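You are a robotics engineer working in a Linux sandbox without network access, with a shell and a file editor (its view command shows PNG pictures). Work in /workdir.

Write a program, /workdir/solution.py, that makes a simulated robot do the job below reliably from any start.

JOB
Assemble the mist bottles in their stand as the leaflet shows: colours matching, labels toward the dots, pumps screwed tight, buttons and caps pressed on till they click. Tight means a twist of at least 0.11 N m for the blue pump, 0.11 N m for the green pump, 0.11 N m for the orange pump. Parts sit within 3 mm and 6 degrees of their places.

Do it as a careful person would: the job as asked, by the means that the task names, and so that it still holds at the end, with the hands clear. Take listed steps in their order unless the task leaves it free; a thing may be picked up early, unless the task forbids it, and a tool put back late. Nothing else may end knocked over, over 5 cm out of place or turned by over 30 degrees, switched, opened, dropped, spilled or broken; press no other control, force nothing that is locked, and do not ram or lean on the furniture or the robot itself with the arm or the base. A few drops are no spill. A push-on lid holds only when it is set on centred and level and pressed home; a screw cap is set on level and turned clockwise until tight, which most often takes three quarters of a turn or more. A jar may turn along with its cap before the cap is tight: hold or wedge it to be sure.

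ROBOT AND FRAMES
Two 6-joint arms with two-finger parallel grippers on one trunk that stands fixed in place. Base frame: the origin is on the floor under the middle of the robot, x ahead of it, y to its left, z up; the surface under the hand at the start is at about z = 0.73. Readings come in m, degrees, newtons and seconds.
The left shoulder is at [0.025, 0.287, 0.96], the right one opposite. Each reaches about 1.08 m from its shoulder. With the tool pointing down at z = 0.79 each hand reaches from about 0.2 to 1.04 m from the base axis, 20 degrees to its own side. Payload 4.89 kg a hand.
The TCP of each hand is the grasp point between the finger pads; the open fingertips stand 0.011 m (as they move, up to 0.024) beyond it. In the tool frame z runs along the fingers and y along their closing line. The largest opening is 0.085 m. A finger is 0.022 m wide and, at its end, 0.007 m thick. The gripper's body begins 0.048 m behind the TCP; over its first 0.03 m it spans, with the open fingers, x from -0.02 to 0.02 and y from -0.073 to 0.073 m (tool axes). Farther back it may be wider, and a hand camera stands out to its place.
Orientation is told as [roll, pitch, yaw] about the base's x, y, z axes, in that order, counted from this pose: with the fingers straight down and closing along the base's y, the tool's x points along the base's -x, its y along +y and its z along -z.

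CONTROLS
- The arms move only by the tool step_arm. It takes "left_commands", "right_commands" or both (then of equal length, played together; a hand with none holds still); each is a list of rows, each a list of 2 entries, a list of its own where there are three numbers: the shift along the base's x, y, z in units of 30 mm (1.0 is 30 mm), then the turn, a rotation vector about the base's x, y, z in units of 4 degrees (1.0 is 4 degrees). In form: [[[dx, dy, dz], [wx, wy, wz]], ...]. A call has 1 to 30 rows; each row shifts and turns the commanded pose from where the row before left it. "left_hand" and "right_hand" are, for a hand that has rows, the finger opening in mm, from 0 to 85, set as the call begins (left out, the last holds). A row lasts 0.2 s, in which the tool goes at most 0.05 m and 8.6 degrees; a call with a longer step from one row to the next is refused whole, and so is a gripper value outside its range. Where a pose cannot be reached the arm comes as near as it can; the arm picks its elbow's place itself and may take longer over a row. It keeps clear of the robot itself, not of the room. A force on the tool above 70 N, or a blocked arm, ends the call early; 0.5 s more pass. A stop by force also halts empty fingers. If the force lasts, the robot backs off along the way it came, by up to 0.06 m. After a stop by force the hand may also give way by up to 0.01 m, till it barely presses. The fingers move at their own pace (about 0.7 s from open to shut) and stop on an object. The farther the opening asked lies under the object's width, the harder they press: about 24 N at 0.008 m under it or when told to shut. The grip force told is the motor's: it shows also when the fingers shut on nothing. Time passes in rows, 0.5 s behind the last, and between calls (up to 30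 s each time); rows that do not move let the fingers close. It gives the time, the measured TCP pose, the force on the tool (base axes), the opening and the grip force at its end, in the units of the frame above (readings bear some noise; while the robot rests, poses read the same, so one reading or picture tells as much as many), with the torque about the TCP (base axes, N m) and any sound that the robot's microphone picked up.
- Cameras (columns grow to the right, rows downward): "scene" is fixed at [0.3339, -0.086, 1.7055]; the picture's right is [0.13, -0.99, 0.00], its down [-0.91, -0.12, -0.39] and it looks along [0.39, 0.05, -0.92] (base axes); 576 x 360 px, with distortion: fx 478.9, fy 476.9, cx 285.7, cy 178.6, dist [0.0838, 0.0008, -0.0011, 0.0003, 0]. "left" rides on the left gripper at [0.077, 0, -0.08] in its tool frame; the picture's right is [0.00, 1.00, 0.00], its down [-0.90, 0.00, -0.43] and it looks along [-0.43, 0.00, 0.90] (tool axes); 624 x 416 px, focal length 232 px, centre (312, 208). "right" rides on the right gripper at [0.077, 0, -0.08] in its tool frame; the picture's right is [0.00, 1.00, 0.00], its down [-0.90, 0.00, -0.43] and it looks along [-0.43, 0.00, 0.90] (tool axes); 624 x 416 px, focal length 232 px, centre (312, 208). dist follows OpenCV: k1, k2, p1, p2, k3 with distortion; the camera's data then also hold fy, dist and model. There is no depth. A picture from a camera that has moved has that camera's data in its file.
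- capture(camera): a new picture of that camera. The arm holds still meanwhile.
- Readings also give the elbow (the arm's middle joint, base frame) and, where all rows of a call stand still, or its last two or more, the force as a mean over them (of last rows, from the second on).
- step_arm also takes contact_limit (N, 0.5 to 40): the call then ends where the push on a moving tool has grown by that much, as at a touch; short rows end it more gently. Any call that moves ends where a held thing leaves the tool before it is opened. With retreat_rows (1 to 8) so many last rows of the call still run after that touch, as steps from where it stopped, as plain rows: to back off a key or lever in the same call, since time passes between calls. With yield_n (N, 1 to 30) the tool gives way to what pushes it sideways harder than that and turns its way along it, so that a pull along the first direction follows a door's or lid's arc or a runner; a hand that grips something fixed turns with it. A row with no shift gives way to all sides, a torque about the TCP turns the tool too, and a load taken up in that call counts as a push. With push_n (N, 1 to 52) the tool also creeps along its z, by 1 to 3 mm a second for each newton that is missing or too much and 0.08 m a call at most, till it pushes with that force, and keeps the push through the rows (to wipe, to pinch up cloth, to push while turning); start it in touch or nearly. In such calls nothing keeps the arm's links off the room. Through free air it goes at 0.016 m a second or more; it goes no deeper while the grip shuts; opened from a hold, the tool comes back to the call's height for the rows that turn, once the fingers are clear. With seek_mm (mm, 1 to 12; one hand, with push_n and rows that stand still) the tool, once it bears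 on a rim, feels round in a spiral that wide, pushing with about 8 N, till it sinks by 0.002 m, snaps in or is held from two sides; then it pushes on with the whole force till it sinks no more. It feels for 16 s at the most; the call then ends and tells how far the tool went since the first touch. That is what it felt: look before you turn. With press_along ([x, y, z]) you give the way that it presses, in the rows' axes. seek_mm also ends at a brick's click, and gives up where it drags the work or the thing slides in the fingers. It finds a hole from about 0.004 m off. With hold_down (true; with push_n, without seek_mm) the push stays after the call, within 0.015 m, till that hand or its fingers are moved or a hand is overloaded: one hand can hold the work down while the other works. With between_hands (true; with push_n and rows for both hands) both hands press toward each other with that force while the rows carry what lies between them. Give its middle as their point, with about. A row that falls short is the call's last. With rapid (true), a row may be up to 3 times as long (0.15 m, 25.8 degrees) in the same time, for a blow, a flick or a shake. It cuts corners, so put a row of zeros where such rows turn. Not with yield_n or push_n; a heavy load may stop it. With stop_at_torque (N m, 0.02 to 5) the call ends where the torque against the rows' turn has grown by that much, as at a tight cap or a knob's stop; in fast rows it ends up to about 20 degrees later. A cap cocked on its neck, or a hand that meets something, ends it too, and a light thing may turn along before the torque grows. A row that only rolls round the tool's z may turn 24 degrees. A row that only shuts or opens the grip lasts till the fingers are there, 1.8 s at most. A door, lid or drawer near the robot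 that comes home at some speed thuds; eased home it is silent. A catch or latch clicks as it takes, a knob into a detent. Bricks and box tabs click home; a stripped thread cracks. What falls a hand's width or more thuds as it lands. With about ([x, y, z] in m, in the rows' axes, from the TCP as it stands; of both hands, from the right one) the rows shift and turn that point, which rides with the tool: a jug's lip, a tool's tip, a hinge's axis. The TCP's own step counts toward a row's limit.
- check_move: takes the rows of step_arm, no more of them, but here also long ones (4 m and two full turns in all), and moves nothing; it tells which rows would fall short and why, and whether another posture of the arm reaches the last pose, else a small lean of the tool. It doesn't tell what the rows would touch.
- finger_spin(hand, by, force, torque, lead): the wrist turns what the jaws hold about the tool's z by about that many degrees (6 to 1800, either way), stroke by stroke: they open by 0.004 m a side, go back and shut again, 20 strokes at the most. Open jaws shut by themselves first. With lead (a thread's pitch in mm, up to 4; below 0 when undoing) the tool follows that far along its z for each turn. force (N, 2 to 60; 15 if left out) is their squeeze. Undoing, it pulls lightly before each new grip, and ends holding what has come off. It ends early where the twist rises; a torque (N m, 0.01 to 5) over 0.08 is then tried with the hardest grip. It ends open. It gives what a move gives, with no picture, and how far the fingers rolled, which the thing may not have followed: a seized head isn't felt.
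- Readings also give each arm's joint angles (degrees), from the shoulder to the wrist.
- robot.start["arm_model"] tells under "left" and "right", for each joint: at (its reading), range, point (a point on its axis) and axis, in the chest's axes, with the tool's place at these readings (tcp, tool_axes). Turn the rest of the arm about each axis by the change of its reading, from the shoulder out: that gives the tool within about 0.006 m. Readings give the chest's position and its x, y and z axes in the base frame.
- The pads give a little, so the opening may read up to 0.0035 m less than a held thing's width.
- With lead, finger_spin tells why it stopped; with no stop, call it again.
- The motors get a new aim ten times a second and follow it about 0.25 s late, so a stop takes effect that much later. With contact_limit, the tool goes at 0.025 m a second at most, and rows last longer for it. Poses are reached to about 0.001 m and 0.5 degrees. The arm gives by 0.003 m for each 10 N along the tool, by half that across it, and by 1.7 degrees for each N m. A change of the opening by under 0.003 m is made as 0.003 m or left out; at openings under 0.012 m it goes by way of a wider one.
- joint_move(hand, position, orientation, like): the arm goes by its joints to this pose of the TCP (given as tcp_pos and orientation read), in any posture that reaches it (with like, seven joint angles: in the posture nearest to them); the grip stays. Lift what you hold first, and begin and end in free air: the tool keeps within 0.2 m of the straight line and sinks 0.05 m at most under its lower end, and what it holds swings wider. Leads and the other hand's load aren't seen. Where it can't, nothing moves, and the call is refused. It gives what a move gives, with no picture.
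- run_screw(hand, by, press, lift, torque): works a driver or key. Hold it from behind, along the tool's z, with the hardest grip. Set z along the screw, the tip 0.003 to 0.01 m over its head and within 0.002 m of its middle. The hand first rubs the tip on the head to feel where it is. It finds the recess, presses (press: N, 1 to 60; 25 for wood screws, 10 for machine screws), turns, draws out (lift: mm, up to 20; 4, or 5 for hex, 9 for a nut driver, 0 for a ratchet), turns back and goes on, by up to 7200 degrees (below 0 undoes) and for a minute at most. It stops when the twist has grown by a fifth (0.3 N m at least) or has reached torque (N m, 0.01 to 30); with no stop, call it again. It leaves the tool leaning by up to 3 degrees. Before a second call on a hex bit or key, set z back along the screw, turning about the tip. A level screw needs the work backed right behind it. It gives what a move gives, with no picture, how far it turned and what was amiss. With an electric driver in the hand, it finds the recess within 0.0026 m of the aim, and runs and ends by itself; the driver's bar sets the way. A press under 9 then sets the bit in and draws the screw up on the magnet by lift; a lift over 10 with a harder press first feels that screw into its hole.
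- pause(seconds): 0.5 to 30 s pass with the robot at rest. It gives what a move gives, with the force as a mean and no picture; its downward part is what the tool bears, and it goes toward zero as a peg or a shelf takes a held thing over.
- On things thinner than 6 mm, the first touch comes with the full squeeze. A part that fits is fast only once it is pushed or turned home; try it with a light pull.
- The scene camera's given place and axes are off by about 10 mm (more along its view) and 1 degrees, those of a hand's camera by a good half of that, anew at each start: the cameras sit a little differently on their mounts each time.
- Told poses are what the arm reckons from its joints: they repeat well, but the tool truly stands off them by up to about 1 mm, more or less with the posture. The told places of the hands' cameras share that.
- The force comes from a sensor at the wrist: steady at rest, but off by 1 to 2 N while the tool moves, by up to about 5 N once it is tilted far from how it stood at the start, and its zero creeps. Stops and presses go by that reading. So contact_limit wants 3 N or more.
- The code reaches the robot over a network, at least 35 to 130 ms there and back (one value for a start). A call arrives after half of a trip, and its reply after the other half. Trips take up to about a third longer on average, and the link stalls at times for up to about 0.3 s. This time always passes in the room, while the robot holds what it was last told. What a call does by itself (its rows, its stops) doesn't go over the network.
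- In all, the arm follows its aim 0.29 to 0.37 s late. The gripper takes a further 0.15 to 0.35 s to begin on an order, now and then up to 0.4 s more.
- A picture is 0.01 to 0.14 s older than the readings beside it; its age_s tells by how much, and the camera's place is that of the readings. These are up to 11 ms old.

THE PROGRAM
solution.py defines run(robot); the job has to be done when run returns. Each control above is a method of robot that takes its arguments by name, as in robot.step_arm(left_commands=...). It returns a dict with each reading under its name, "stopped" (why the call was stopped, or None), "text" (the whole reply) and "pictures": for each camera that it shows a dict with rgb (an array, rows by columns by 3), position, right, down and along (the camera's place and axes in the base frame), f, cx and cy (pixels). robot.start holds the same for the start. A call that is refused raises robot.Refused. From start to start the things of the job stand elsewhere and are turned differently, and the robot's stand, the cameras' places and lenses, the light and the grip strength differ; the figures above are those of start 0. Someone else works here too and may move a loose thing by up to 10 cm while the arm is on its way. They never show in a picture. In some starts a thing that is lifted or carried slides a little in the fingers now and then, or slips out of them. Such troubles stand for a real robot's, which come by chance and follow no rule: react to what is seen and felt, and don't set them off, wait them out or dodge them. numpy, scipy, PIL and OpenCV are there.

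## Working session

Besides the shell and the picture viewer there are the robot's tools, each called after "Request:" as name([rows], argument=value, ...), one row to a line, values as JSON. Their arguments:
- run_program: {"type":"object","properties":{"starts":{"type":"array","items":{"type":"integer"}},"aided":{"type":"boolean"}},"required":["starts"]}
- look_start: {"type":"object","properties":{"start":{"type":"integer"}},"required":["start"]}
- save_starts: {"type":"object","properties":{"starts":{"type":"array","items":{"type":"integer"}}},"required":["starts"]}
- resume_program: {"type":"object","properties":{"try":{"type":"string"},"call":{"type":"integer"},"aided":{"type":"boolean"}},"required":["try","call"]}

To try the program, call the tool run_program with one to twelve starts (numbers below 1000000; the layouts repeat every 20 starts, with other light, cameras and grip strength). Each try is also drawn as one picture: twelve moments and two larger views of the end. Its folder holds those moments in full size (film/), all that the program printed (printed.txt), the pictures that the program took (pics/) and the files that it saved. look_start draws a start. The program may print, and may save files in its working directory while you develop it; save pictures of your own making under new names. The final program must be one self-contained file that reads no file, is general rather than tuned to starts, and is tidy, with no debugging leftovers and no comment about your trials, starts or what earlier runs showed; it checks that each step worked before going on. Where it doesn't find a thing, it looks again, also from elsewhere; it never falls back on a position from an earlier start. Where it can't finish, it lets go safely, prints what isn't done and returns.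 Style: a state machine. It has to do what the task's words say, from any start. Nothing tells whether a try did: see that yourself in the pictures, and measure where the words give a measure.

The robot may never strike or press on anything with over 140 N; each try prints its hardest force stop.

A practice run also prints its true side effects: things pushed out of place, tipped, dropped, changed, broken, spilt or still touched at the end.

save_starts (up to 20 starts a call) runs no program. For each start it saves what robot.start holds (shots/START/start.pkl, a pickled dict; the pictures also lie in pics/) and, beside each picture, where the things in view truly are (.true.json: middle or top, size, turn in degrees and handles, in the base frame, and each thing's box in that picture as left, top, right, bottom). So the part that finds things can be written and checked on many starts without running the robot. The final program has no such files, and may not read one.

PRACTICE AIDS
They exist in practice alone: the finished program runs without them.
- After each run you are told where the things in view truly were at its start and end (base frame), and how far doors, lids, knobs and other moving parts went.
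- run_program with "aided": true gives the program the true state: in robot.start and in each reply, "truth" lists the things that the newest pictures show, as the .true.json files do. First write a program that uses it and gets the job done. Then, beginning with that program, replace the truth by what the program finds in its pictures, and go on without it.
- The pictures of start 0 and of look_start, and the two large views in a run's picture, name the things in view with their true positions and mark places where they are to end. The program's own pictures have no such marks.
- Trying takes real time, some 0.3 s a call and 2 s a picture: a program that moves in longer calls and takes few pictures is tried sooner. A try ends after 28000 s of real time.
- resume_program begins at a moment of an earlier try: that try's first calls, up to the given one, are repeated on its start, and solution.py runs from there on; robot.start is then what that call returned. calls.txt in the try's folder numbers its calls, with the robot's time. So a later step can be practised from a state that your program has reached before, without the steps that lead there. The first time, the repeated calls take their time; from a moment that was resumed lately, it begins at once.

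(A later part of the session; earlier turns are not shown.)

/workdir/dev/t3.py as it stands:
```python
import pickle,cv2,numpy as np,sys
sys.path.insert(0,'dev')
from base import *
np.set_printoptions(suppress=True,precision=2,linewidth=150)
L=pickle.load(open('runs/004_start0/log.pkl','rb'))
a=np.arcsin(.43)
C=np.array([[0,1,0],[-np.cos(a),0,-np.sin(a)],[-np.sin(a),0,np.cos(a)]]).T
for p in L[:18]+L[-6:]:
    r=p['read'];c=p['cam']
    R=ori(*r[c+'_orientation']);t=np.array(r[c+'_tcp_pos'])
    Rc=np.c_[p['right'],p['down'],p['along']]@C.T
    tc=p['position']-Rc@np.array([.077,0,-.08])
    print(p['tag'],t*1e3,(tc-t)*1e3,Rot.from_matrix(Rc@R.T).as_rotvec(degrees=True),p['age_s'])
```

View /workdir/start0/pics/000_scene.png

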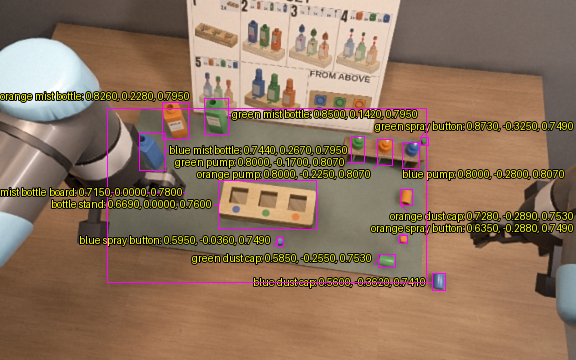

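```bash
cd /workdir; cat dev/lg.py dev/mont.py; python dev/lg.py 004 4 0.75 0,0,624,416 0,1,2,3,4,5,6,7,8,9,10,11; cat runs/010*/printed.txt | sed -n 12,60p | cut -c1-200; cat solution.py | tail -60
```

```text
# lg.py run cols scale [crop x0,y0,x1,y1 in rotated picture] [indices]
import pickle,cv2,numpy as np,sys,glob
L=pickle.load(open(glob.glob(f'runs/{sys.argv[1]}*/log.pkl')[0],'rb'))
cols,sc=int(sys.argv[2]),float(sys.argv[3])
x0,y0,x1,y1=map(int,sys.argv[4].split(',')) if len(sys.argv)>4 else (0,0,624,416)
idx=list(map(int,sys.argv[5].split(','))) if len(sys.argv)>5 else range(len(L))
ims=[]
for i in idx:
    p=L[i];im=cv2.resize(p['rgb'][::-1,::-1,::-1][y0:y1,x0:x1],None,fx=sc,fy=sc,interpolation=cv2.INTER_CUBIC)
    cv2.putText(im,f"{i} {p['cam'][0]} {p['tag']}",(5,15),0,0.5,(0,255,255),1);ims.append(im)
while len(ims)%cols: ims.append(ims[0]*0)
cv2.imwrite('dev/m.png',np.vstack([np.hstack(ims[i:i+cols]) for i in range(0,len(ims),cols)]))
import sys,cv2,numpy as np,glob,os
# mont.py out cols scale rot files...
out,cols,sc,rot=sys.argv[1],int(sys.argv[2]),float(sys.argv[3]),int(sys.argv[4])
ims=[]
for f in sys.argv[5:]:
    im=cv2.imread(f)
    if rot: im=im[::-1,::-1]
    im=cv2.resize(im,(int(624*sc),int(416*sc)),interpolation=cv2.INTER_CUBIC)
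    cv2.putText(im,os.path.basename(f)[:-4],(5,15),0,0.5,(0,255,255),1)
    ims.append(im)
while len(ims)%cols: ims.append(ims[0]*0)
cv2.imwrite(out,np.vstack([np.hstack(ims[i:i+cols]) for i in range(0,len(ims),cols)]))
push 194.2 [0.674, -0.0004, 0.9008] [0.1, 0.0, -0.2] -0.02 None  {}
push 195.1 [0.6745, -0.0009, 0.9005] [0.3, 0.0, 2.0] 0.0 None  {}
push 196.1 [0.6742, -0.0008, 0.9003] [-0.2, 0.4, 3.8] -0.01 None  {}
push 197.0 [0.6748, -0.0004, 0.9003] [-0.3, -0.2, 5.9] -0.02 None  {}
push 198.0 [0.6747, -0.0001, 0.8992] [-0.7, -0.6, 6.4] 0.01 snap  {}
push 198.9 [0.6745, -0.0001, 0.8992] [-0.9, -0.8, 8.1] 0.0 None  {}
push 199.9 [0.6745, -0.0001, 0.8992] [-1.0, -1.1, 10.2] 0.0 None  {}
push 200.8 [0.6745, -0.0001, 0.8992] [-1.4, -1.4, 12.2] 0.0 None  {}
push 201.8 [0.6746, -0.0001, 0.8992] [-1.4, -1.6, 14.1] 0.0 None  {}
up 202.7 [0.6743, -0.0005, 0.9043] [0.0, -0.6, -1.0] 0.01 None  {}
up 203.7 [0.6742, -0.0002, 0.9066] [0.2, 0.6, -0.5] -0.02 None  {}
[('green mist bottle', [0.675, -0.001, 0.803], -90.0), ('green pump', [0.675, -0.001, 0.82], -90.0), ('green spray button', [0.675, -0.001, 0.877], -98.0), ('green dust cap', [0.583, -0.255, 0.753], 1
spin 0.2 219.5 [0.6744, -0.0004, 0.8704] [0.2, -0.2, 0.1] -0.01 None the twist at the wrist rose to the torque asked for {'fingers rolled': 9.0}
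[(0.803, -89.0), (0.82, -88.0), (0.76, -90.0)]
spin 0.25 233.2 [0.6732, -0.0004, 0.8707] [0.4, 0.2, -0.1] 0.0 None the twist at the wrist rose to the torque asked for {'fingers rolled': 9.0}
[(0.803, -88.0), (0.82, -88.0), (0.76, -90.0)]
spin 0.3 249.5 [0.673, -0.0002, 0.8708] [0.6, -0.2, 0.5] -0.01 None the twist at the wrist rose to the torque asked for {'fingers rolled': 46.0}
[(0.803, -89.0), (0.82, -88.0), (0.76, -90.0)]
spin 0.4 265.3 [0.6735, -0.0004, 0.8712] [0.0, 0.3, 0.2] 0.0 None  {'fingers rolled': 60.0}
[(0.803, -92.0), (0.82, -92.0), (0.76, -90.0)]
spin 0.5 281.1 [0.6737, -0.0002, 0.8704] [0.1, -0.3, 0.3] -0.04 None  {'fingers rolled': 60.0}
[(0.803, -92.0), (0.82, -92.0), (0.76, -90.0)]
spin 0.7 296.6 [0.6728, 0.0005, 0.8705] [0.5, -0.3, 0.4] -0.02 None  {'fingers rolled': 60.0}
[(0.803, -92.0), (0.82, -92.0), (0.76, -90.0)]
spin 1.0 311.5 [0.6729, 0.001, 0.8707] [0.4, 0.0, -0.1] -0.01 None  {'fingers rolled': 60.0}
[(0.803, -92.0), (0.82, -92.0), (0.76, -90.0)]
from scipy.spatial.transform import Rotation as Rot
np.set_printoptions(suppress=True,precision=4,linewidth=150)
R0=np.diag([-1.,1,-1])
def ori(r,p,y): return Rot.from_euler('xyz',[r,p,y],degrees=True).as_matrix()@R0
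_a=np.arcsin(.43)
CM=np.array([[0,1,0],[-np.cos(_a),0,-np.sin(_a)],[-np.sin(_a),0,np.cos(_a)]]).T
BIAS={'right':np.array([.58,-.36,.51])*1e-3,'left':np.array([-.54,.39,.05])*1e-3}
class H:
    def __init__(s,robot):
        s.r=robot; s.last=robot.start; s.log=[]
        if 'left_tcp_pos' not in s.last: s.last=robot.pause(seconds=.5)
        s.aim={h:s.pose(h) for h in('left','right')}
    def pose(s,h): return np.array(s.last[h+'_tcp_pos']),ori(*s.last[h+'_orientation'])
    def cap(s,c,tag='',sync=False):
        p=dict(s.r.capture(camera=c)['pictures'][c]);p['tag']=tag;p['cam']=c;p['read']={k:v for k,v in s.last.items() if k not in('pictures','text')};s.log.append(p)
        pickle.dump(s.log,open('log.pkl','wb'))
        if sync:
            R=Rot.from_matrix(np.c_[p['right'],p['down'],p['along']]@CM.T).as_matrix()
            s.aim[c]=(p['position']-R@np.array([.077,0,-.08])+BIAS[c],R)
    def move(s,h,p=None,R=None,grip=None,step=0.045,ang=8,hold=0,d=None,**kw):
        p0,Rc=s.aim[h]
        if R is None: R=Rc
        if p is None: p=p0+(0 if d is None else np.array(d))
        d=np.array(p)-p0; w=Rot.from_matrix(R@Rc.T).as_rotvec(degrees=True)
        n=int(max(1,np.ceil(np.linalg.norm(d)/step),np.ceil(np.linalg.norm(w)/ang)))
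        rows=[[(d/n/0.03).tolist(),(w/n/4).tolist()]]*n+[[[0,0,0],[0,0,0]]]*hold
        s.aim[h]=(np.array(p,float),R)
        while rows:
            a={h+'_commands':rows[:30]}; rows=rows[30:]
            if grip is not None: a[h+'_hand']=grip
            s.last=s.r.step_arm(**a,**kw)
            if s.last['stopped']:
                q=s.pose(h)[0];s.aim[h]=(p0+d*((q-p0)@d)/(d@d+1e-12),R);break
        if 'push_n' in kw: s.aim[h]=s.pose(h)
        return s.last
    def show(s,h,tag=''):
        l=s.last
        extra={k:v for k,v in l.items() if not k.startswith(('left_','right_','chest')) and k not in('text','time','truth','pictures','stopped') and 'joints allow' not in k}
        print(tag,'t',l['time'],l[h+'_tcp_pos'],l[h+'_orientation'],'F',l[h+'_contact_force'],'T',l[h+'_torque'],'op',l[h+'_opening'],l[h+'_grasp_force'],'stop',l['stopped'] and l['stopped'][:150],extra or '')
def run(robot):
    h=H(robot);L,Rr='left','right'
    def brief(tag):
        l=h.last;print(tag,l['time'],l[Rr+'_tcp_pos'],l[Rr+'_contact_force'],l[Rr+'_torque'][2],l.get('heard'),(l['stopped'] or '')[:110],{k:v for k,v in l.items() if 'seek' in k or 'felt' in k or 'rolled' in k})
    h.move(Rr,d=[0,0,.07]);h.move(Rr,[.873,-.325,.93],ori(0,0,0),grip=30,hold=2);h.cap(Rr,'s',True)
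    h.move(Rr,[.8725,-.325,.93],ori(0,0,0));h.move(Rr,[.8725,-.325,.7703],hold=1);h.move(Rr,grip=6);h.cap(Rr,'button')
    h.move(Rr,d=[0,0,.15]);h.move(Rr,[.6744,0,.92],hold=2);h.cap(Rr,'over',True)
    for o in ([.001,0],[-.001,0],[.002,0],[-.002,0],[0,.002],[0,-.002],[0,.003]):
        h.move(Rr,[.6744+o[0],o[1],.911],ori(0,0,0),hold=1);h.move(Rr,d=[0,0,-.02],contact_limit=3,step=.002);brief('off %s'%o);h.move(Rr,d=[0,0,.012])
    h.move(Rr,[.6744,0,.911],hold=2);h.cap(Rr,'over',True);h.move(Rr,[.6744,0,.911])
    h.move(Rr,d=[0,0,-.02],contact_limit=3,step=.002);brief('touch')
    for i in range(12):
        h.move(Rr,d=[0,0,-.001],hold=0);brief('push')
    h.move(Rr,d=[0,0,.012]);brief('up');h.move(Rr,d=[0,0,.002]);brief('up')
    h.move(Rr,grip=38);h.cap(Rr,'done',True)
    print([(t['name'],t['centre'],t['yaw']) for t in robot.capture(camera='scene')['truth'] if 'green' in t['name']])
    h.move(Rr,[.6744,0,.8703],ori(0,0,0))
    for t in (.2,.25,.3,.4,.5,.7,1.0):
        h.last=robot.finger_spin(hand=Rr,by=60,torque=t,lead=3);brief('spin %s'%t)
        print([(t['centre'][2],t['yaw']) for t in robot.capture(camera='scene')['truth'] if t['name'] in('green pump','green mist bottle','bottle stand')])
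        if h.last.get('heard'):break
```

View /workdir/dev/m.png

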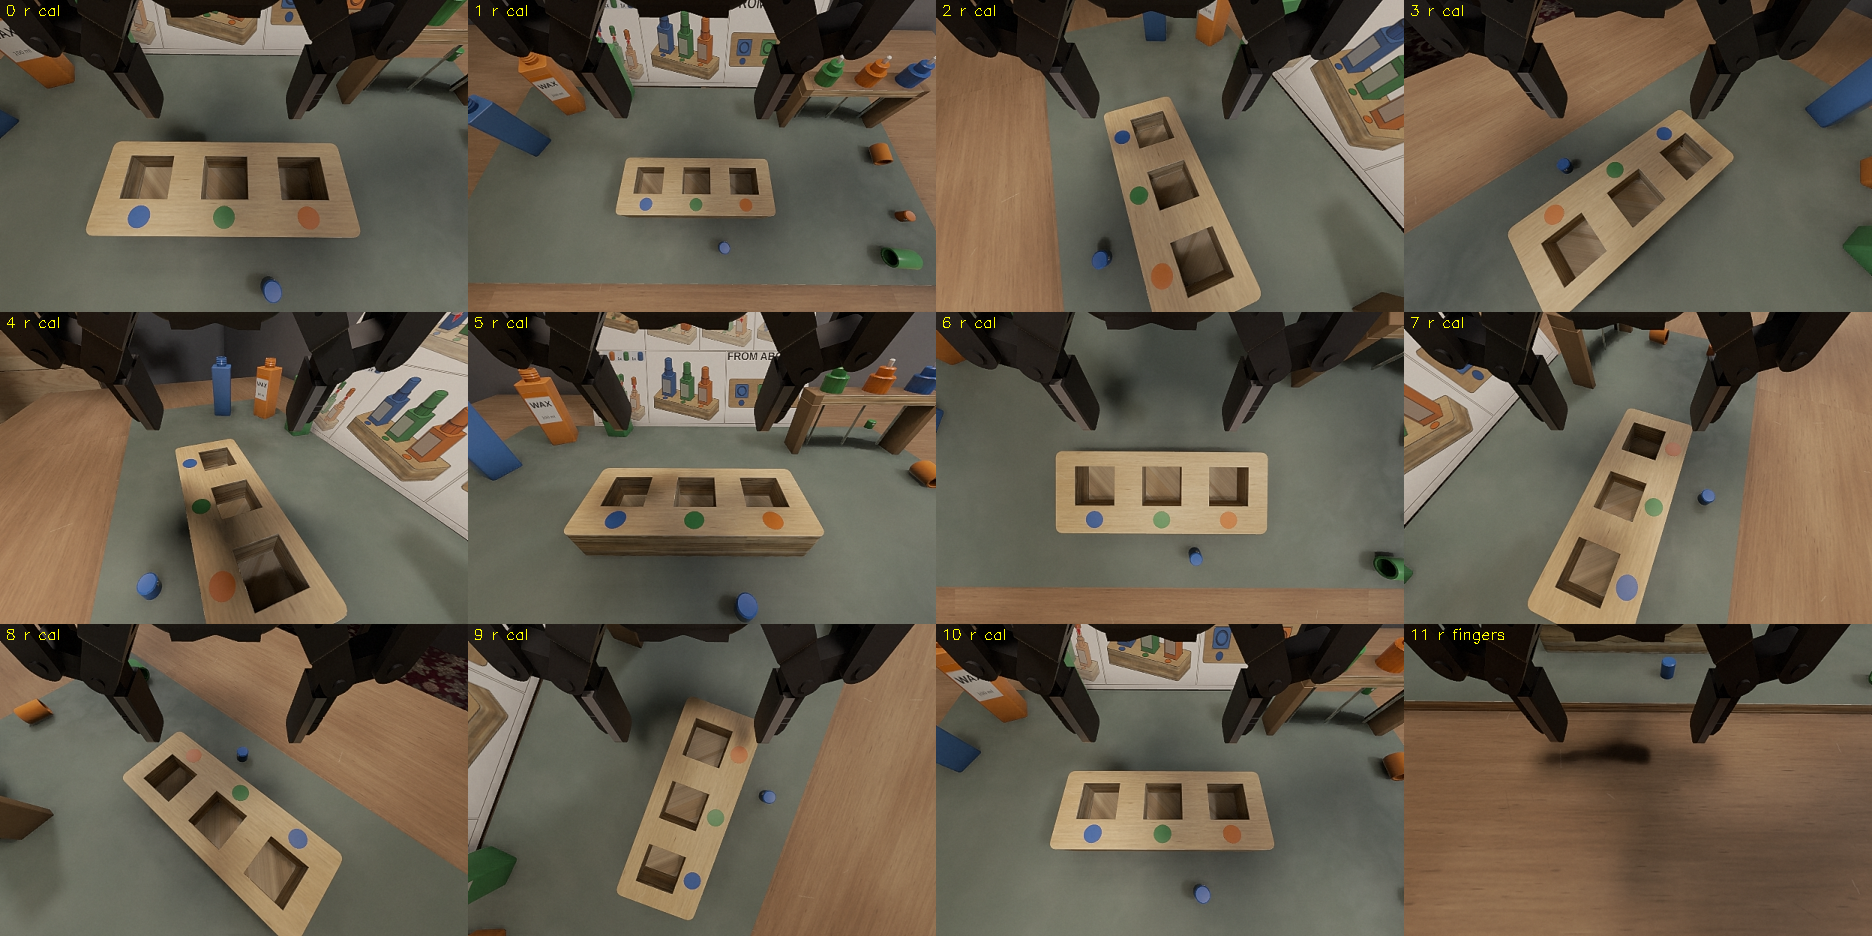

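```bash
cd /workdir; python - <<'E'
import pickle,numpy as np
s=pickle.load(open('shots/0/start.pkl','rb'))
for k,v in s.items():
    if k not in('pictures','text'): print(k,v if k!='arm_model' else '')
import json
for h in ('left','right'):
    print(h)
    m=s['arm_model'][h]
    print(json.dumps(m,default=str))
print({k:(v if k!='rgb' else v.shape) for k,v in s['pictures']['left'].items()})
for i in range(0,40):
    s=pickle.load(open(f'shots/{i}/start.pkl','rb'))
    print(i,s['left_tcp_pos'],s['left_orientation'],s['right_tcp_pos'],s['right_orientation'],s['chest position'],s['chest axes'][0], round(s['pictures']['left']['f'],1),round(s['pictures']['right']['f'],1), s['pictures']['left']['rgb'].shape)
E
grep -n "" dev/t3.py | head -80
```

```text
stopped None
time 0.0
left_tcp_pos [0.5389, 0.154, 1.0858]
left_orientation [0.0, 0.0, 0.0]
left_contact_force [0.0, 0.0, 0.0]
left_torque [0.0, 0.0, 0.0]
left_opening 0.0853
left_grasp_force 0.1
left_joint angles [14.9, 5.8, 0.0, 92.3, 98.1, 90.0, 14.9]
left_elbow [0.1001, 0.4017, 1.3829]
right_tcp_pos [0.5693, -0.3938, 1.0016]
right_orientation [0.0, 0.1, 0.0]
right_contact_force [0.0, 0.0, 0.0]
right_torque [0.0, 0.0, 0.0]
right_opening 0.0853
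right_grasp_force 0.1
right_joint angles [-12.3, 3.6, 0.0, 107.4, 110.9, 90.0, -12.3]
right_elbow [0.0869, -0.4191, 1.384]
chest position [-0.0, -0.0002, 0.9601]
chest axes [[1.0, 0.0, 0.0], [0.0, 1.0, 0.0], [0.0, 0.0, 1.0]]
arm_model 
left
{"at": [14.88, 5.8, 0.0, 92.27, 98.08, 89.99, 14.93], "range": [[-170.0, 170.0], [-95.0, 112.0], [0.0, 0.0], [2.0, 164.0], [-66.0, 273.0], [-170.0, 170.0], [-175.0, 175.0]], "point": [[0.06, 0.42, 0.0], [0.0246, 0.2866, 0.0], [0.0246, 0.2866, 0.0], [0.0997, 0.4022, 0.4228], [0.4748, 0.3025, 0.3678], [0.4422, 0.1798, 0.3678], [0.5388, 0.1541, 0.2678]], "axis": [[0.0, 0.0, -1.0], [0.2568, 0.9665, 0.0], [0.0, 0.0, 0.0], [0.2568, 0.9665, 0.0], [-0.2568, -0.9665, 0.0], [0.9665, -0.2568, 0.0002], [-0.0001, 0.0003, 1.0]], "slides": [false, false, false, false, false, false, false], "tcp": [0.5389, 0.154, 0.1258], "tool_axes": [[-1.0, -0.0008, -0.0001], [-0.0008, 1.0, -0.0003], [0.0001, -0.0003, -1.0]]}
right
{"at": [-12.3, 3.57, 0.0, 107.4, 110.91, 89.98, -12.3], "range": [[-170.0, 170.0], [-95.0, 112.0], [0.0, 0.0], [2.0, 164.0], [-66.0, 273.0], [-170.0, 170.0], [-175.0, 175.0]], "point": [[0.06, -0.42, 0.0], [0.0894, -0.2852, 0.0], [0.0894, -0.2852, 0.0], [0.0873, -0.4188, 0.4242], [0.445, -0.4968, 0.2839], [0.472, -0.3727, 0.2839], [0.5696, -0.3939, 0.1838]], "axis": [[0.0, 0.0, 1.0], [0.213, 0.9771, 0.0], [0.0, 0.0, 0.0], [0.213, 0.9771, 0.0], [-0.213, -0.9771, 0.0], [-0.9771, 0.213, 0.0011], [-0.001, 0.0005, -1.0]], "slides": [false, false, false, false, false, false, false], "tcp": [0.5695, -0.3938, 0.0417], "tool_axes": [[-1.0, -0.0001, 0.001], [-0.0001, 1.0, 0.0005], [-0.001, 0.0005, -1.0]]}
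{'position': array([0.4624, 0.1537, 1.1657]), 'right': array([-4.e-04,  1.e+00,  3.e-04]), 'down': array([9.027e-01, 3.000e-04, 4.303e-01]), 'along': array([ 4.303e-01,  4.000e-04, -9.027e-01]), 'f': 231.8, 'cx': 312.0, 'cy': 208.0, 'age_s': 0.046, 'rgb': (416, 624, 3)}
0 [0.5389, 0.154, 1.0858] [0.0, 0.0, 0.0] [0.5693, -0.3938, 1.0016] [0.0, 0.1, 0.0] [-0.0, -0.0002, 0.9601] [1.0, 0.0, 0.0] 231.8 231.8 (416, 624, 3)
1 [0.6314, 0.248, 1.0556] [0.0, 0.1, 0.1] [0.5684, -0.2881, 1.0516] [0.0, 0.0, 0.0] [0.0, -0.0, 0.9601] [1.0, 0.0, 0.0] 231.8 231.8 (416, 624, 3)
2 [0.6039, 0.1267, 1.0349] [0.0, 0.0, 0.1] [0.514, -0.3802, 1.0907] [-0.2, 0.0, 0.0] [0.0001, -0.0001, 0.9599] [1.0, 0.0004, 0.0] 231.8 231.8 (416, 624, 3)
3 [0.5871, 0.2335, 1.1017] [0.0, 0.0, 0.0] [0.5489, -0.2334, 1.1018] [0.0, 0.0, 0.0] [-0.0001, -0.0001, 0.9601] [1.0, 0.0, 0.0] 231.8 231.8 (416, 624, 3)
4 [0.5444, 0.1369, 1.0774] [0.0, 0.0, 0.1] [0.5219, -0.2029, 1.0745] [0.1, 0.0, 0.0] [-0.0002, 0.0, 0.96] [1.0, 0.0, 0.0] 231.8 231.8 (416, 624, 3)
5 [0.5111, 0.23, 1.1089] [0.0, 0.0, 0.0] [0.6781, -0.4231, 1.0067] [0.0, 0.0, 0.0] [0.0, -0.0001, 0.96] [1.0, 0.0, 0.0] 231.8 231.8 (416, 624, 3)
6 [0.5369, 0.1615, 1.0948] [0.0, 0.0, 0.0] [0.5533, -0.4264, 1.0917] [0.0, 0.0, 0.0] [-0.0, 0.0001, 0.9599] [1.0, 0.0, 0.0] 231.8 231.8 (416, 624, 3)
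7 [0.5181, 0.2134, 1.0623] [0.1, -0.1, -0.2] [0.5963, -0.2539, 1.065] [0.0, 0.0, 0.0] [-0.0001, 0.0001, 0.9599] [1.0, 0.0, 0.0] 231.8 231.8 (416, 624, 3)
8 [0.5399, 0.15, 1.0782] [0.0, -0.1, -0.1] [0.4754, -0.2972, 1.1081] [0.0, -0.1, 0.0] [0.0001, 0.0, 0.96] [1.0, 0.0004, 0.0] 231.8 231.8 (416, 624, 3)
9 [0.6503, 0.1864, 1.0477] [0.0, -0.1, 0.0] [0.5714, -0.3044, 1.1052] [0.0, 0.1, 0.1] [0.0001, 0.0001, 0.96] [1.0, 0.0004, 0.0] 231.8 231.8 (416, 624, 3)
10 [0.5828, 0.1356, 1.0307] [0.0, 0.0, 0.0] [0.5669, -0.37, 1.0352] [-0.2, -0.1, 0.1] [-0.0001, -0.0002, 0.96] [1.0, 0.0004, 0.0] 231.8 231.8 (416, 624, 3)
11 [0.6205, 0.1684, 1.0547] [0.0, -0.1, 0.1] [0.58, -0.266, 1.1068] [0.0, 0.0, 0.0] [0.0001, 0.0, 0.9601] [1.0, 0.0, 0.0] 231.8 231.8 (416, 624, 3)
12 [0.5409, 0.1463, 1.0434] [0.0, 0.1, -0.1] [0.5405, -0.4366, 1.0266] [0.0, 0.0, 0.1] [-0.0, -0.0002, 0.96] [1.0, 0.0, 0.0] 231.8 231.8 (416, 624, 3)
13 [0.5592, 0.0428, 1.0701] [0.0, 0.0, 0.0] [0.4958, -0.3678, 1.0706] [0.0, 0.0, 0.0] [-0.0001, 0.0, 0.9601] [1.0, 0.0004, 0.0] 231.8 231.8 (416, 624, 3)
14 [0.5892, 0.1872, 1.065] [0.0, 0.0, 0.0] [0.6393, -0.3392, 1.0001] [0.0, 0.0, 0.0] [-0.0001, -0.0, 0.96] [1.0, 0.0004, 0.0] 231.8 231.8 (416, 624, 3)
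15 [0.5528, 0.0922, 1.0035] [0.0, 0.0, 0.1] [0.5812, -0.3224, 1.066] [0.0, 0.0, 0.1] [-0.0001, 0.0, 0.9602] [1.0, 0.0004, 0.0] 231.8 231.8 (416, 624, 3)
16 [0.5402, 0.1508, 1.0377] [-0.1, -0.1, 0.0] [0.5767, -0.3146, 1.0776] [0.0, 0.0, 0.1] [-0.0, -0.0, 0.9598] [1.0, 0.0004, 0.0] 231.8 231.8 (416, 624, 3)
17 [0.574, 0.2082, 1.0945] [0.0, 0.0, 0.0] [0.6716, -0.3981, 1.0611] [0.0, 0.0, 0.0] [0.0, -0.0, 0.9599] [1.0, 0.0, 0.0] 231.8 231.8 (416, 624, 3)
18 [0.5691, 0.1722, 1.0089] [0.0, 0.0, 0.0] [0.6602, -0.3894, 1.007] [0.0, 0.0, 0.0] [0.0, 0.0, 0.9602] [1.0, 0.0, 0.0] 231.8 231.8 (416, 624, 3)
19 [0.5618, 0.2489, 1.0626] [0.0, 0.0, 0.0] [0.5699, -0.2392, 1.0736] [0.0, 0.1, 0.0] [-0.0, 0.0001, 0.9601] [1.0, 0.0, 0.0] 231.8 231.8 (416, 624, 3)
20 [0.6376, 0.2111, 1.0688] [-0.2, 0.0, 0.0] [0.6374, -0.3898, 1.0289] [0.0, 0.0, 0.0] [-0.0, 0.0, 0.96] [1.0, 0.0, 0.0] 231.8 231.8 (416, 624, 3)
21 [0.5827, 0.1745, 1.0989] [0.0, -0.1, 0.0] [0.5039, -0.2458, 1.0769] [0.0, 0.0, 0.0] [-0.0001, -0.0001, 0.9601] [1.0, 0.0, 0.0] 231.8 231.8 (416, 624, 3)
22 [0.5474, 0.1247, 1.0496] [0.0, -0.1, 0.2] [0.666, -0.4529, 1.0399] [0.0, 0.0, 0.0] [0.0001, 0.0001, 0.9599] [1.0, 0.0004, 0.0] 231.8 231.8 (416, 624, 3)
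23 [0.5853, 0.1938, 1.0602] [0.0, 0.0, 0.0] [0.5155, -0.2187, 1.0422] [0.0, 0.0, 0.0] [0.0001, -0.0001, 0.96] [1.0, 0.0, 0.0] 231.8 231.8 (416, 624, 3)
24 [0.6163, 0.2515, 1.0189] [-0.1, 0.0, 0.0] [0.6002, -0.2444, 1.1035] [0.0, 0.0, 0.0] [0.0001, 0.0001, 0.9599] [1.0, 0.0, 0.0] 231.8 231.8 (416, 624, 3)
25 [0.6767, 0.3099, 1.052] [0.0, -0.1, 0.0] [0.5634, -0.2403, 1.1065] [0.1, 0.0, 0.0] [-0.0, -0.0001, 0.9599] [1.0, 0.0, 0.0] 231.8 231.8 (416, 624, 3)
26 [0.547, 0.1219, 1.07] [0.1, 0.0, -0.1] [0.5163, -0.3502, 1.0239] [0.0, 0.0, 0.0] [0.0001, 0.0001, 0.9601] [1.0, 0.0, 0.0] 231.8 231.8 (416, 624, 3)
27 [0.6093, 0.2356, 1.0266] [0.0, 0.1, 0.0] [0.5271, -0.2773, 1.0855] [0.0, 0.0, 0.0] [-0.0001, -0.0001, 0.9599] [1.0, 0.0, 0.0] 231.8 231.8 (416, 624, 3)
28 [0.5562, 0.0678, 1.0441] [0.0, 0.0, 0.0] [0.5886, -0.3885, 1.0585] [-0.1, 0.0, 0.1] [-0.0001, 0.0001, 0.9598] [1.0, 0.0004, 0.0] 231.8 231.8 (416, 624, 3)
29 [0.6389, 0.3067, 1.0462] [0.0, -0.1, 0.0] [0.6471, -0.2746, 1.0631] [0.0, 0.0, 0.0] [0.0, -0.0001, 0.9601] [1.0, 0.0, 0.0] 231.8 231.8 (416, 624, 3)
30 [0.5488, 0.1143, 1.1074] [0.0, 0.0, 0.0] [0.5906, -0.4485, 1.035] [0.0, 0.0, 0.0] [-0.0, 0.0001, 0.9598] [1.0, 0.0, 0.0] 231.8 231.8 (416, 624, 3)
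31 [0.6126, 0.2211, 1.0178] [0.0, -0.1, 0.1] [0.5945, -0.3174, 1.0901] [0.0, 0.0, 0.1] [-0.0001, -0.0001, 0.96] [1.0, 0.0004, 0.0] 231.8 231.8 (416, 624, 3)
32 [0.5952, 0.1473, 1.1028] [0.0, 0.0, 0.0] [0.5834, -0.3839, 1.0619] [-0.2, -0.1, 0.1] [0.0, 0.0001, 0.96] [1.0, 0.0004, 0.0] 231.8 231.8 (416, 624, 3)
33 [0.5496, 0.1102, 1.0486] [0.0, 0.0, 0.1] [0.6558, -0.4421, 1.0382] [0.0, 0.0, 0.0] [0.0001, -0.0001, 0.9601] [1.0, 0.0004, 0.0] 231.8 231.8 (416, 624, 3)
34 [0.6813, 0.2549, 1.033] [0.0, 0.0, 0.0] [0.5145, -0.3292, 1.0604] [0.0, 0.0, 0.0] [0.0, 0.0001, 0.96] [1.0, 0.0, 0.0] 231.8 231.8 (416, 624, 3)
35 [0.5498, 0.1104, 1.0577] [0.0, 0.0, 0.0] [0.6153, -0.4221, 1.0315] [0.0, 0.0, 0.0] [-0.0001, -0.0001, 0.9601] [1.0, 0.0, 0.0] 231.8 231.8 (416, 624, 3)
36 [0.5517, 0.0975, 1.0743] [0.0, 0.0, 0.0] [0.5223, -0.3092, 1.0557] [0.0, 0.0, 0.0] [-0.0, 0.0002, 0.9601] [1.0, 0.0, 0.0] 231.8 231.8 (416, 624, 3)
37 [0.6404, 0.1686, 1.0179] [-0.1, 0.0, 0.0] [0.5065, -0.2406, 1.0399] [0.0, 0.0, 0.1] [-0.0, -0.0001, 0.9601] [1.0, 0.0, 0.0] 231.8 231.8 (416, 624, 3)
38 [0.6094, 0.2124, 1.0322] [0.0, 0.0, 0.0] [0.6469, -0.3919, 1.0392] [0.0, 0.0, 0.0] [0.0001, -0.0001, 0.9602] [1.0, 0.0, 0.0] 231.8 231.8 (416, 624, 3)
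39 [0.5708, 0.3191, 1.0206] [0.0, 0.0, -0.2] [0.698, -0.2808, 1.0161] [0.0, 0.0, 0.0] [0.0001, -0.0002, 0.96] [1.0, 0.0, 0.0] 231.8 231.8 (416, 624, 3)
1:import pickle,cv2,numpy as np,sys
2:sys.path.insert(0,'dev')
3:from base import *
4:np.set_printoptions(suppress=True,precision=2,linewidth=150)
5:L=pickle.load(open('runs/004_start0/log.pkl','rb'))
6:a=np.arcsin(.43)
7:C=np.array([[0,1,0],[-np.cos(a),0,-np.sin(a)],[-np.sin(a),0,np.cos(a)]]).T
8:for p in L[:18]+L[-6:]:
9:    r=p['read'];c=p['cam']
10:    R=ori(*r[c+'_orientation']);t=np.array(r[c+'_tcp_pos'])
11:    Rc=np.c_[p['right'],p['down'],p['along']]@C.T
12:    tc=p['position']-Rc@np.array([.077,0,-.08])
13:    print(p['tag'],t*1e3,(tc-t)*1e3,Rot.from_matrix(Rc@R.T).as_rotvec(degrees=True),p['age_s'])
```

```bash
mkdir -p /workdir/dev/src; cd /workdir/dev/src
cat > 10_head.py <<'E'
"""Assemble three mist bottles in their stand: bottles, then pumps, buttons and caps.

Lengths are in mm and angles in degrees. Poses are 4 x 4 matrices in the base frame. A box is the
4 x 4 matrix that maps the cube from -1 to 1 onto it.
"""
import enum
import itertools
from collections import namedtuple

import cv2
import numpy as np
from scipy.ndimage import gaussian_filter, uniform_filter1d
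from scipy.spatial.transform import Rotation


class Setback(Exception):
    """A step did not work out."""


E
cat > 20_geometry.py <<'E'
# ---------------------------------------------------------------------------------------- geometry

X, Y, Z = np.eye(3)
ORIGIN = np.zeros(3)
CUBE = np.array(list(itertools.product((-1.0, 1.0), repeat=3)))
NO_BOXES = np.zeros((0, 4, 4))
inv = np.linalg.inv


def length(vectors):
    return np.linalg.norm(vectors, axis=-1)


def unit(vectors):
    return vectors / np.maximum(length(vectors), 1e-9)[..., None]


def ramp(value, low, high):
    return np.clip((value - low) / (high - low), 0, 1)


def frame(position, rotation=np.eye(3)):
    position = np.asarray(position, float)
    pose = np.zeros(np.broadcast_shapes(position.shape[:-1], rotation.shape[:-2]) + (4, 4))
    pose[..., :3, :3], pose[..., :3, 3], pose[..., 3, 3] = rotation, position, 1
    return pose


def shift(x, y, z):
    return frame(np.stack(np.broadcast_arrays(x, y, z), -1))


def turn(axis, degrees):
    vectors = np.radians(degrees)[..., None] * axis
    matrices = Rotation.from_rotvec(vectors.reshape(-1, 3)).as_matrix()
    return frame(ORIGIN, matrices.reshape(vectors.shape + (3,)))


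def place(pose):
    return pose[..., :3, 3]


def axis(pose, index=2):
    return pose[..., :3, index]


def heading(pose):
    return np.degrees(np.arctan2(pose[..., 1, 0], pose[..., 0, 0]))


def slant(pose):
    """How far a pose's z axis leans from straight up."""
    return np.degrees(np.arccos(np.clip(pose[..., 2, 2], -1, 1)))


def angle_between(a, b):
    trace = (a[..., :3, :3] * b[..., :3, :3]).sum((-1, -2))
    return np.degrees(np.arccos(np.clip((trace - 1) / 2, -1, 1)))


def carry(pose, points):
    return points @ np.swapaxes(pose[..., :3, :3], -1, -2) + pose[..., None, :3, 3]


def twisted(pose, twist):
    """The pose, shifted by twist[:3] and turned about its own origin by twist[3:]."""
    rotation = Rotation.from_rotvec(twist[3:], degrees=True).as_matrix()
    return frame(place(pose) + twist[:3], rotation @ pose[:3, :3])


def tool_pose(position, yaw=0.0, pitch=0.0, roll=0.0):
    return frame(position) @ turn(Z, yaw) @ turn(Y, pitch) @ turn(X, roll) @ turn(Y, 180.0)


def box(x, y, z):
    """A box from its three ranges; a single number stands for a range from -it to it."""
    low, high = np.array([(-r, r) if np.isscalar(r) else sorted(r) for r in (x, y, z)], float).T
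    return frame((low + high) / 2, np.diag((high - low) / 2))


def beam(start, end, across, half_width):
    """Boxes that run from start to end and stand out beyond both by their half width."""
    along = unit(end - start)
    sides = [across * half_width, np.cross(along, across) * half_width]
    return frame((start + end) / 2, np.stack(sides + [(end - start) / 2 + along * half_width], -1))


def corners(boxes):
    return carry(boxes, CUBE).reshape(-1, 3)


def clearance(bodies, obstacles, far=40.0):
    """The least gap, up to far, between each body (a stack of boxes) and the obstacles."""
    gaps = np.full(len(bodies), far)
    reach_b = np.abs(obstacles[:, :3, :3]).sum(-1)
    for first in range(0, len(bodies), 200):
        chunk = bodies[first:first + 200]
        reach_a = np.abs(chunk[..., :3, :3]).sum(-1)
        apart = np.abs(place(chunk)[:, :, None] - place(obstacles)) - reach_a[:, :, None] - reach_b
        body, piece, other = np.nonzero(apart.max(-1) < far)
        a, b = chunk[body, piece], obstacles[other]
        edges_a, edges_b = (unit(np.swapaxes(m[:, :3, :3], 1, 2)) for m in (a, b))
        crossed = np.cross(edges_a[:, :, None], edges_b[:, None]).reshape(-1, 9, 3)
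        normals = np.concatenate([edges_a, edges_b, unit(crossed + 1e-6 * edges_b[:, 2:])], 1)
        gap = np.abs(normals @ (place(a) - place(b))[..., None])[..., 0]
        gap -= np.abs(normals @ a[:, :3, :3]).sum(-1) + np.abs(normals @ b[:, :3, :3]).sum(-1)
        np.minimum.at(gaps, first + body, gap.max(-1, initial=-far))
    return gaps


def hidden(eyes, points, boxes):
    """Whether a box lies on the line from each eye to its point."""
    inverse = inv(boxes)
    start = np.einsum("bij,...j->...bi", inverse[:, :3, :3], eyes) + place(inverse)
    step = np.einsum("bij,...j->...bi", inverse[:, :3, :3], points - eyes) + 1e-12
    one, two = (-1 - start) / step, (1 - start) / step
    enter, leave = np.minimum(one, two).max(-1), np.maximum(one, two).min(-1)
    return ((enter < leave) & (enter < 0.995) & (leave > 0)).any(-1)


E
cat > 30_things.py <<'E'
# -------------------------------------------------------------------------------------- the things

COLOURS = ("blue", "green", "orange")
TABLE_Z = 730.0

# The board's frame lies in the middle of its top.
BOARD_HALF = np.array([160.0, 330.0])
BOARD_THICKNESS = 12.0
TABLE = box((-450, 400), 900, (-60, -BOARD_THICKNESS))
BOARD = box(BOARD_HALF[0], BOARD_HALF[1], (-BOARD_THICKNESS, 0))
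RACK = shift(85, -225, 0) @ np.array([box(16, 83, (80, 88)),
                                      box(16, (75, 83), (0, 80)), box(16, (-83, -75), (0, 80))])
LEAFLET = np.array([shift(170, 0, -BOARD_THICKNESS) @ turn(Y, 27.0) @ box((0, 60), 212, (0, 302)),
                    box((340, 500), 900, (-60, 700))])
UNKNOWN_SPACE = box((-380, 200), 520, (0, 124))

# The stand's frame lies in the middle of its top, with the dots toward -x.
STAND_HALF = np.array([38.0, 98.0])
STAND_HEIGHT = 36.0
STAND = box(STAND_HALF[0], STAND_HALF[1], (-STAND_HEIGHT, 0))
SLOTS = (-62.0, 0.0, 62.0)
POCKET_X, POCKET_HALF = 6.0, 18.05
DOT_X, DOT_RADIUS = -25.0, 8.0

TIGHT_TORQUE = 0.22
THREAD_LEAD, THREAD_TRAVEL = 3.0, 6.0


def ring(radius, z, count=24):
    angles = np.arange(count) * 2 * np.pi / count
    return np.c_[radius * np.cos(angles), radius * np.sin(angles), np.full(count, float(z))]


class Kind:
    """A kind of part. Its frame lies in the middle of the body that the fingers take, z up as
    assembled and a bottle's label toward -x.

    pieces: radius, bottom and top of the body and of what is on it; the first `coloured` count
        for the outline
    areas: the least and the greatest area of that outline
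    seat: height of the frame over the stand's top when assembled
    entry: height over the seat at which the part is clear of what takes it
    grip: the point on the axis that the pads take, and how far the fingertips reach beyond it
    """

    def __init__(self, name, pieces, coloured, areas, seat, entry, grip, square=False):
        self.name, self.areas, self.seat, self.entry = name, areas, seat, entry
        self.grip, self.square = grip, square
        self.radius, self.half_length = pieces[0][0], pieces[0][2]
        self.boxes = np.array([box(r, r, (low, high)) for r, low, high in pieces])
        self.hulls = [np.r_[ring(r, low), ring(r, high)] for r, low, high in pieces[:coloured]]
        if square:
            self.hulls[0] = corners(self.boxes[0])
        self.points = np.concatenate(self.hulls)


BOTTLE = Kind("bottle", [(17.5, -46, 46), (10, 46, 60)], 2, (1225, 4900),
              seat=18.0, entry=28.0, grip=(33.0, 9.5), square=True)
PUMP = Kind("pump", [(12.8, -9, 9), (8.75, 9, 18), (2.5, 18, 26), (1.5, -89, -9)], 2, (500, 750),
            seat=73.5, entry=94.0, grip=(0.0, 7.0))
BUTTON = Kind("button", [(7, -7, 7)], 1, (154, 250), seat=99.0, entry=8.0, grip=(0.0, 4.5))
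CAP = Kind("cap", [(11, -14.5, 14.5)], 1, (380, 740), seat=97.0, entry=24.0, grip=(0.0, 7.0))
KINDS = (BOTTLE, PUMP, BUTTON, CAP)


class Part:
    def __init__(self, kind, colour):
        self.kind, self.colour = kind, colour
        self.name = f"{colour} {kind.name}"
        self.pose = None          # None while it is held or its place is unknown
        self.last_place = None
        self.mounted = False      # on its column of the stand
        self.done = False
        self.attempts = 0


class World:
    """What is known of the board, the stand and the parts."""

    def __init__(self):
        self.board = None
        self.stand = None
        self.slots = {}
        self.surveyed = False
        self.parts = [Part(kind, colour) for kind in KINDS for colour in COLOURS]

    def seat(self, part):
        rise = THREAD_TRAVEL if part.kind is PUMP and not part.done else 0.0
        return self.stand @ shift(POCKET_X, self.slots[part.colour], part.kind.seat + rise)

    def set_stand(self, pose):
        self.stand = pose
        for part in self.parts:
            if part.mounted:
                part.pose = self.seat(part)

    def floor(self):
        return self.board @ np.array([TABLE, BOARD])

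    def fixtures(self):
        stand = NO_BOXES if self.stand is None else self.stand @ STAND[None]
        return np.concatenate([self.board @ RACK, self.board @ LEAFLET, stand])

    def part_boxes(self, without=()):
        return np.concatenate([NO_BOXES] + [part.pose @ part.kind.boxes for part in self.parts
                                            if part.pose is not None and part not in without])

    def things(self, without=()):
        return np.concatenate([self.fixtures(), self.part_boxes(without)])

    def hazards(self, without=()):
        """All that stands on the floor; before the survey, all the room that it might take."""
        unknown = NO_BOXES if self.surveyed else self.board @ UNKNOWN_SPACE[None]
        return np.concatenate([self.things(without), unknown])

    def height(self, points):
        """The height of the board or the table under each point."""
        local = carry(inv(self.board), np.atleast_2d(points))
        on_board = (np.abs(local[:, :2]) <= BOARD_HALF).all(1)
        return self.board[2, 3] - np.where(on_board, 0.0, BOARD_THICKNESS)

    def same_colour(self, part):
        """Corner points of the other known things in the colour of a part."""
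        hulls = [carry(other.pose, hull) for other in self.parts for hull in other.kind.hulls
                 if other is not part and other.colour == part.colour and other.pose is not None]
        dot = self.stand @ shift(DOT_X, self.slots[part.colour], 0)
        return hulls + [carry(dot, ring(DOT_RADIUS, 0))]


E
cat > 40_arm.py <<'E'
# ---------------------------------------------------------------------------------------- the arms

UPPER_ARM, FOREARM = 425.0, 392.0
WRIST_BACK, WRIST_OFFSET, WRIST_LINK = 242.0, 134.0, 100.0
REACH = (260.0, 800.0)
SPIN_LIMIT = 165.0
FULL_OPENING = 85.0
SQUEEZE = 8.0
TOUCH_FORCE = 5.0
CAMERA = shift(77, 0, -80) @ turn(Y, -np.degrees(np.arcsin(0.43))) @ turn(Z, 90.0)
HOUSING = np.array([box(40, 44, (-200, -80)), box((-57, -30), 20, (-122, -79)),
                    box((30, 102), 18, (-125, -77)), box(45, 45, (-300, -142))])


def fingertip(opening):
    """How far the fingertips stand beyond the TCP."""
    return np.sqrt(56.9 ** 2 - (opening / 2 - 5.59) ** 2) - 32.2


def finger_boxes(opening):
    inner, tip = opening / 2, fingertip(opening)
    boxes = [box(20, 63 + 0.12 * opening, (-100, -46)), box(20, inner + 20, (-62, -28))]
    for side in (-1, 1):
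        for half_x, outer, near, far in ((11, 7, 0, 38), (11, 13, 5, 45), (14, 20, 30, 45),
                                         (14, 32, 37, 70)):
            span = side * np.array([inner, inner + outer])
            boxes.append(box(half_x, span, (tip - far, tip - near)))
    return np.array(boxes)


class Arm:
    """One arm with its hand and camera: where it can go, and the commands that take it there."""

    def __init__(self, robot, name):
        self.robot, self.name = robot, name
        self.side = 1 if name == "left" else -1
        self.shoulder = 1000 * np.array(robot.start["chest position"]) + (60, 420 * self.side, 0)
        self.reply = robot.start
        self.bias = np.zeros(3)       # of the told TCP against the one that the pictures imply
        self.aim = self.measured()
        self.opening = FULL_OPENING
        self.mount = np.eye(4)        # the true camera in the frame of the told one
        self.board_colour = None
        self.load = None              # the part in the hand
        self.hold = None              # its pose in the tool frame

    def read(self, name):
        return np.array(self.reply[f"{self.name}_{name}"], float)

    def measured(self):
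        roll, pitch, yaw = self.read("orientation")
        return tool_pose(1000 * self.read("tcp_pos") - self.bias, yaw, pitch, roll)

    def jaw_gap(self):
        return 1000 * float(self.read("opening"))

    def wrist(self, positions, fingers):
        """The wrist's centre, the normal of the arm's plane and the middle wrist joint's axis."""
        centre = positions - WRIST_BACK * fingers
        out = centre - self.shoulder
        offset = np.arcsin(np.minimum(WRIST_OFFSET / length(out[..., :2]), 1))
        azimuth = np.arctan2(out[..., 1], out[..., 0]) + self.side * offset
        normal = np.stack([-np.sin(azimuth), np.cos(azimuth), 0 * azimuth], -1)
        return centre, normal, unit(np.cross(fingers, normal))

    def spin(self, tools):
        """The angle of the last joint."""
        _, _, forward = self.wrist(place(tools), axis(tools))
        sine, cosine = ((forward * axis(tools, k)).sum(-1) for k in (1, 0))
        return np.degrees(np.arctan2(-sine, -cosine))

    def reaches(self, tools):
        centre, normal, forward = self.wrist(place(tools), axis(tools))
        span = length(centre - WRIST_LINK * forward + self.side * WRIST_OFFSET * normal
                      - self.shoulder)
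        return ((span > REACH[0]) & (span < REACH[1]) & (np.abs(self.spin(tools)) < SPIN_LIMIT)
                & (np.abs((axis(tools) * normal).sum(-1)) < 0.9))

    def body(self, tools, opening=None, extra=NO_BOXES):
        """The boxes of the hand and the links for each tool pose; extra ones ride on the tool."""
        opening = self.opening if opening is None else opening
        hand = tools[:, None] @ np.concatenate([finger_boxes(opening), HOUSING, extra])
        centre, normal, forward = self.wrist(place(tools), axis(tools))
        outward = self.side * WRIST_OFFSET * normal
        knee = centre - WRIST_LINK * forward
        line = knee + outward - self.shoulder
        span = length(line)[:, None]
        along = np.minimum((span ** 2 + UPPER_ARM ** 2 - FOREARM ** 2) / (2 * span), UPPER_ARM)
        elbow = (self.shoulder + along * unit(line)
                 + np.sqrt(UPPER_ARM ** 2 - along ** 2) * np.cross(unit(line), normal))
        links = [beam(centre, knee, normal, 50), beam(knee, knee + outward, forward, 50),
                 beam(knee + outward, elbow, normal, 50),
                 beam(self.shoulder - outward, elbow - outward, normal, 62)]
        return np.concatenate([hand, np.stack(links, 1)], 1)

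    def load_boxes(self):
        return NO_BOXES if self.load is None else self.hold @ self.load.kind.boxes

    def path(self, start, goal, step, angle):
        """Tool poses on a straight line, along which the last joint turns evenly."""
        spins = self.spin(start), self.spin(goal)
        swing = np.degrees(np.arccos(np.clip(axis(start) @ axis(goal), -1, 1)))
        count = max(length(place(goal) - place(start)) / step,
                    np.hypot(swing, spins[1] - spins[0]) / angle, 1)
        for count in itertools.count(int(np.ceil(count))):
            share = np.linspace(0, 1, count + 1)[:, None]
            positions = place(start) + share * (place(goal) - place(start))
            fingers = unit(axis(start) + share * (axis(goal) - axis(start)))
            forward = self.wrist(positions, fingers)[2]
            spin = np.radians(spins[0] + share * (spins[1] - spins[0]))
            x = -np.cos(spin) * forward + np.sin(spin) * np.cross(fingers, forward)
            tools = frame(positions, np.stack([x, np.cross(fingers, x), fingers], -1))
            if angle_between(tools[1:], tools[:-1]).max() <= angle or count > 300:
                return tools[1:]

    def step(self, tools, **options):
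        """One call that takes the commanded pose through the given ones."""
        before = np.concatenate([self.aim[None], tools[:-1]])
        turns = Rotation.from_matrix((tools @ inv(before))[:, :3, :3]).as_rotvec(degrees=True)
        rows = np.stack([(place(tools) - place(before)) / 30, turns / 4], 1)
        self.reply = self.robot.step_arm(**{f"{self.name}_commands": rows.tolist()}, **options)
        self.aim = tools[-1]
        return self.reply["stopped"]

    def move(self, *stops, opening=None, step=45.0, settle=0):
        """Go through the stops in free air."""
        options, tools, last = {}, [], self.aim
        if opening is not None:
            options[f"{self.name}_hand"] = self.opening = float(opening)
        for stop in stops:
            tools += [last] * bool(tools) + list(self.path(last, stop, step, 8.0))
            last = stop
        tools += [last] * settle
        for first in range(0, len(tools), 30):
            stopped = self.step(np.array(tools[first:first + 30]), **options)
            if stopped:
                self.aim = self.measured()
                raise Setback(f"the {self.name} arm was stopped: {stopped}")
        if length(place(self.measured()) - place(last)) > 12:
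            self.aim = self.measured()
            raise Setback(f"the {self.name} arm did not arrive")

    def feel(self, goal, force=TOUCH_FORCE, step=4.0):
        """Go slowly on a straight line until something is touched; tell the way that is left."""
        way = unit(place(goal) - place(self.aim))
        at_rest = self.read("contact_force")
        left = (place(goal) - place(self.aim)) @ way
        while left > 0.3:
            stopped = self.step(self.path(self.aim, goal, step, 2.0)[:30], contact_limit=force)
            before, left = left, (place(goal) - place(self.aim)) @ way
            if stopped:
                left = (place(goal) - place(self.measured())) @ way
                self.aim = frame(place(goal) - left * way, goal[:3, :3])
                if "as much as was asked" not in stopped:
                    raise Setback(f"the {self.name} arm was stopped: {stopped}")
                if length(self.read("contact_force") - at_rest) > force / 2 or before - left < 1:
                    return left
        return 0.0

    def push(self, force, **options):
        """Press straight down with the given force."""
        self.step(np.array([self.aim] * 5), push_n=force, press_along=[0, 0, -1], **options)
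        self.aim = frame(place(self.measured()), self.aim[:3, :3])

    def set_jaws(self, opening):
        self.step(self.aim[None], **{f"{self.name}_hand": float(opening)})
        self.opening = self.jaw_gap()

    def heard_click(self):
        return any(word in str(self.reply.get("heard")) for word in ("snap", "click"))


E
cd /workdir; python - <<'E'
import pickle,numpy as np,cv2
s=pickle.load(open('shots/0/start.pkl','rb'))
p=s['pictures']['scene']
R=np.c_[p['right'],p['down'],p['along']]
for uv in [(400,45),(500,68),(540,76),(200,15),(545,200),(0,20)]:
    d=R@np.array([(uv[0]-p['cx'])/p['f'],(uv[1]-p['cy'])/p['f'],1]);print(uv,p['position']+d*(0.73-p['position'][2])/d[2])
E
python dev/mont.py dev/m.png 3 1 0 shots/{1,13,14,5,9,19}/pics/000_scene.png
```

```text
(400, 45) [ 1.14151485 -0.27092984  0.73      ]
(500, 68) [ 1.10317886 -0.51661108  0.73      ]
(540, 76) [ 1.09187175 -0.61207737  0.73      ]
(200, 15) [1.17122823 0.24555907 0.73      ]
(545, 200) [ 0.76579672 -0.59793332  0.73      ]
(0, 20) [1.08929271 0.75277526 0.73      ]
```

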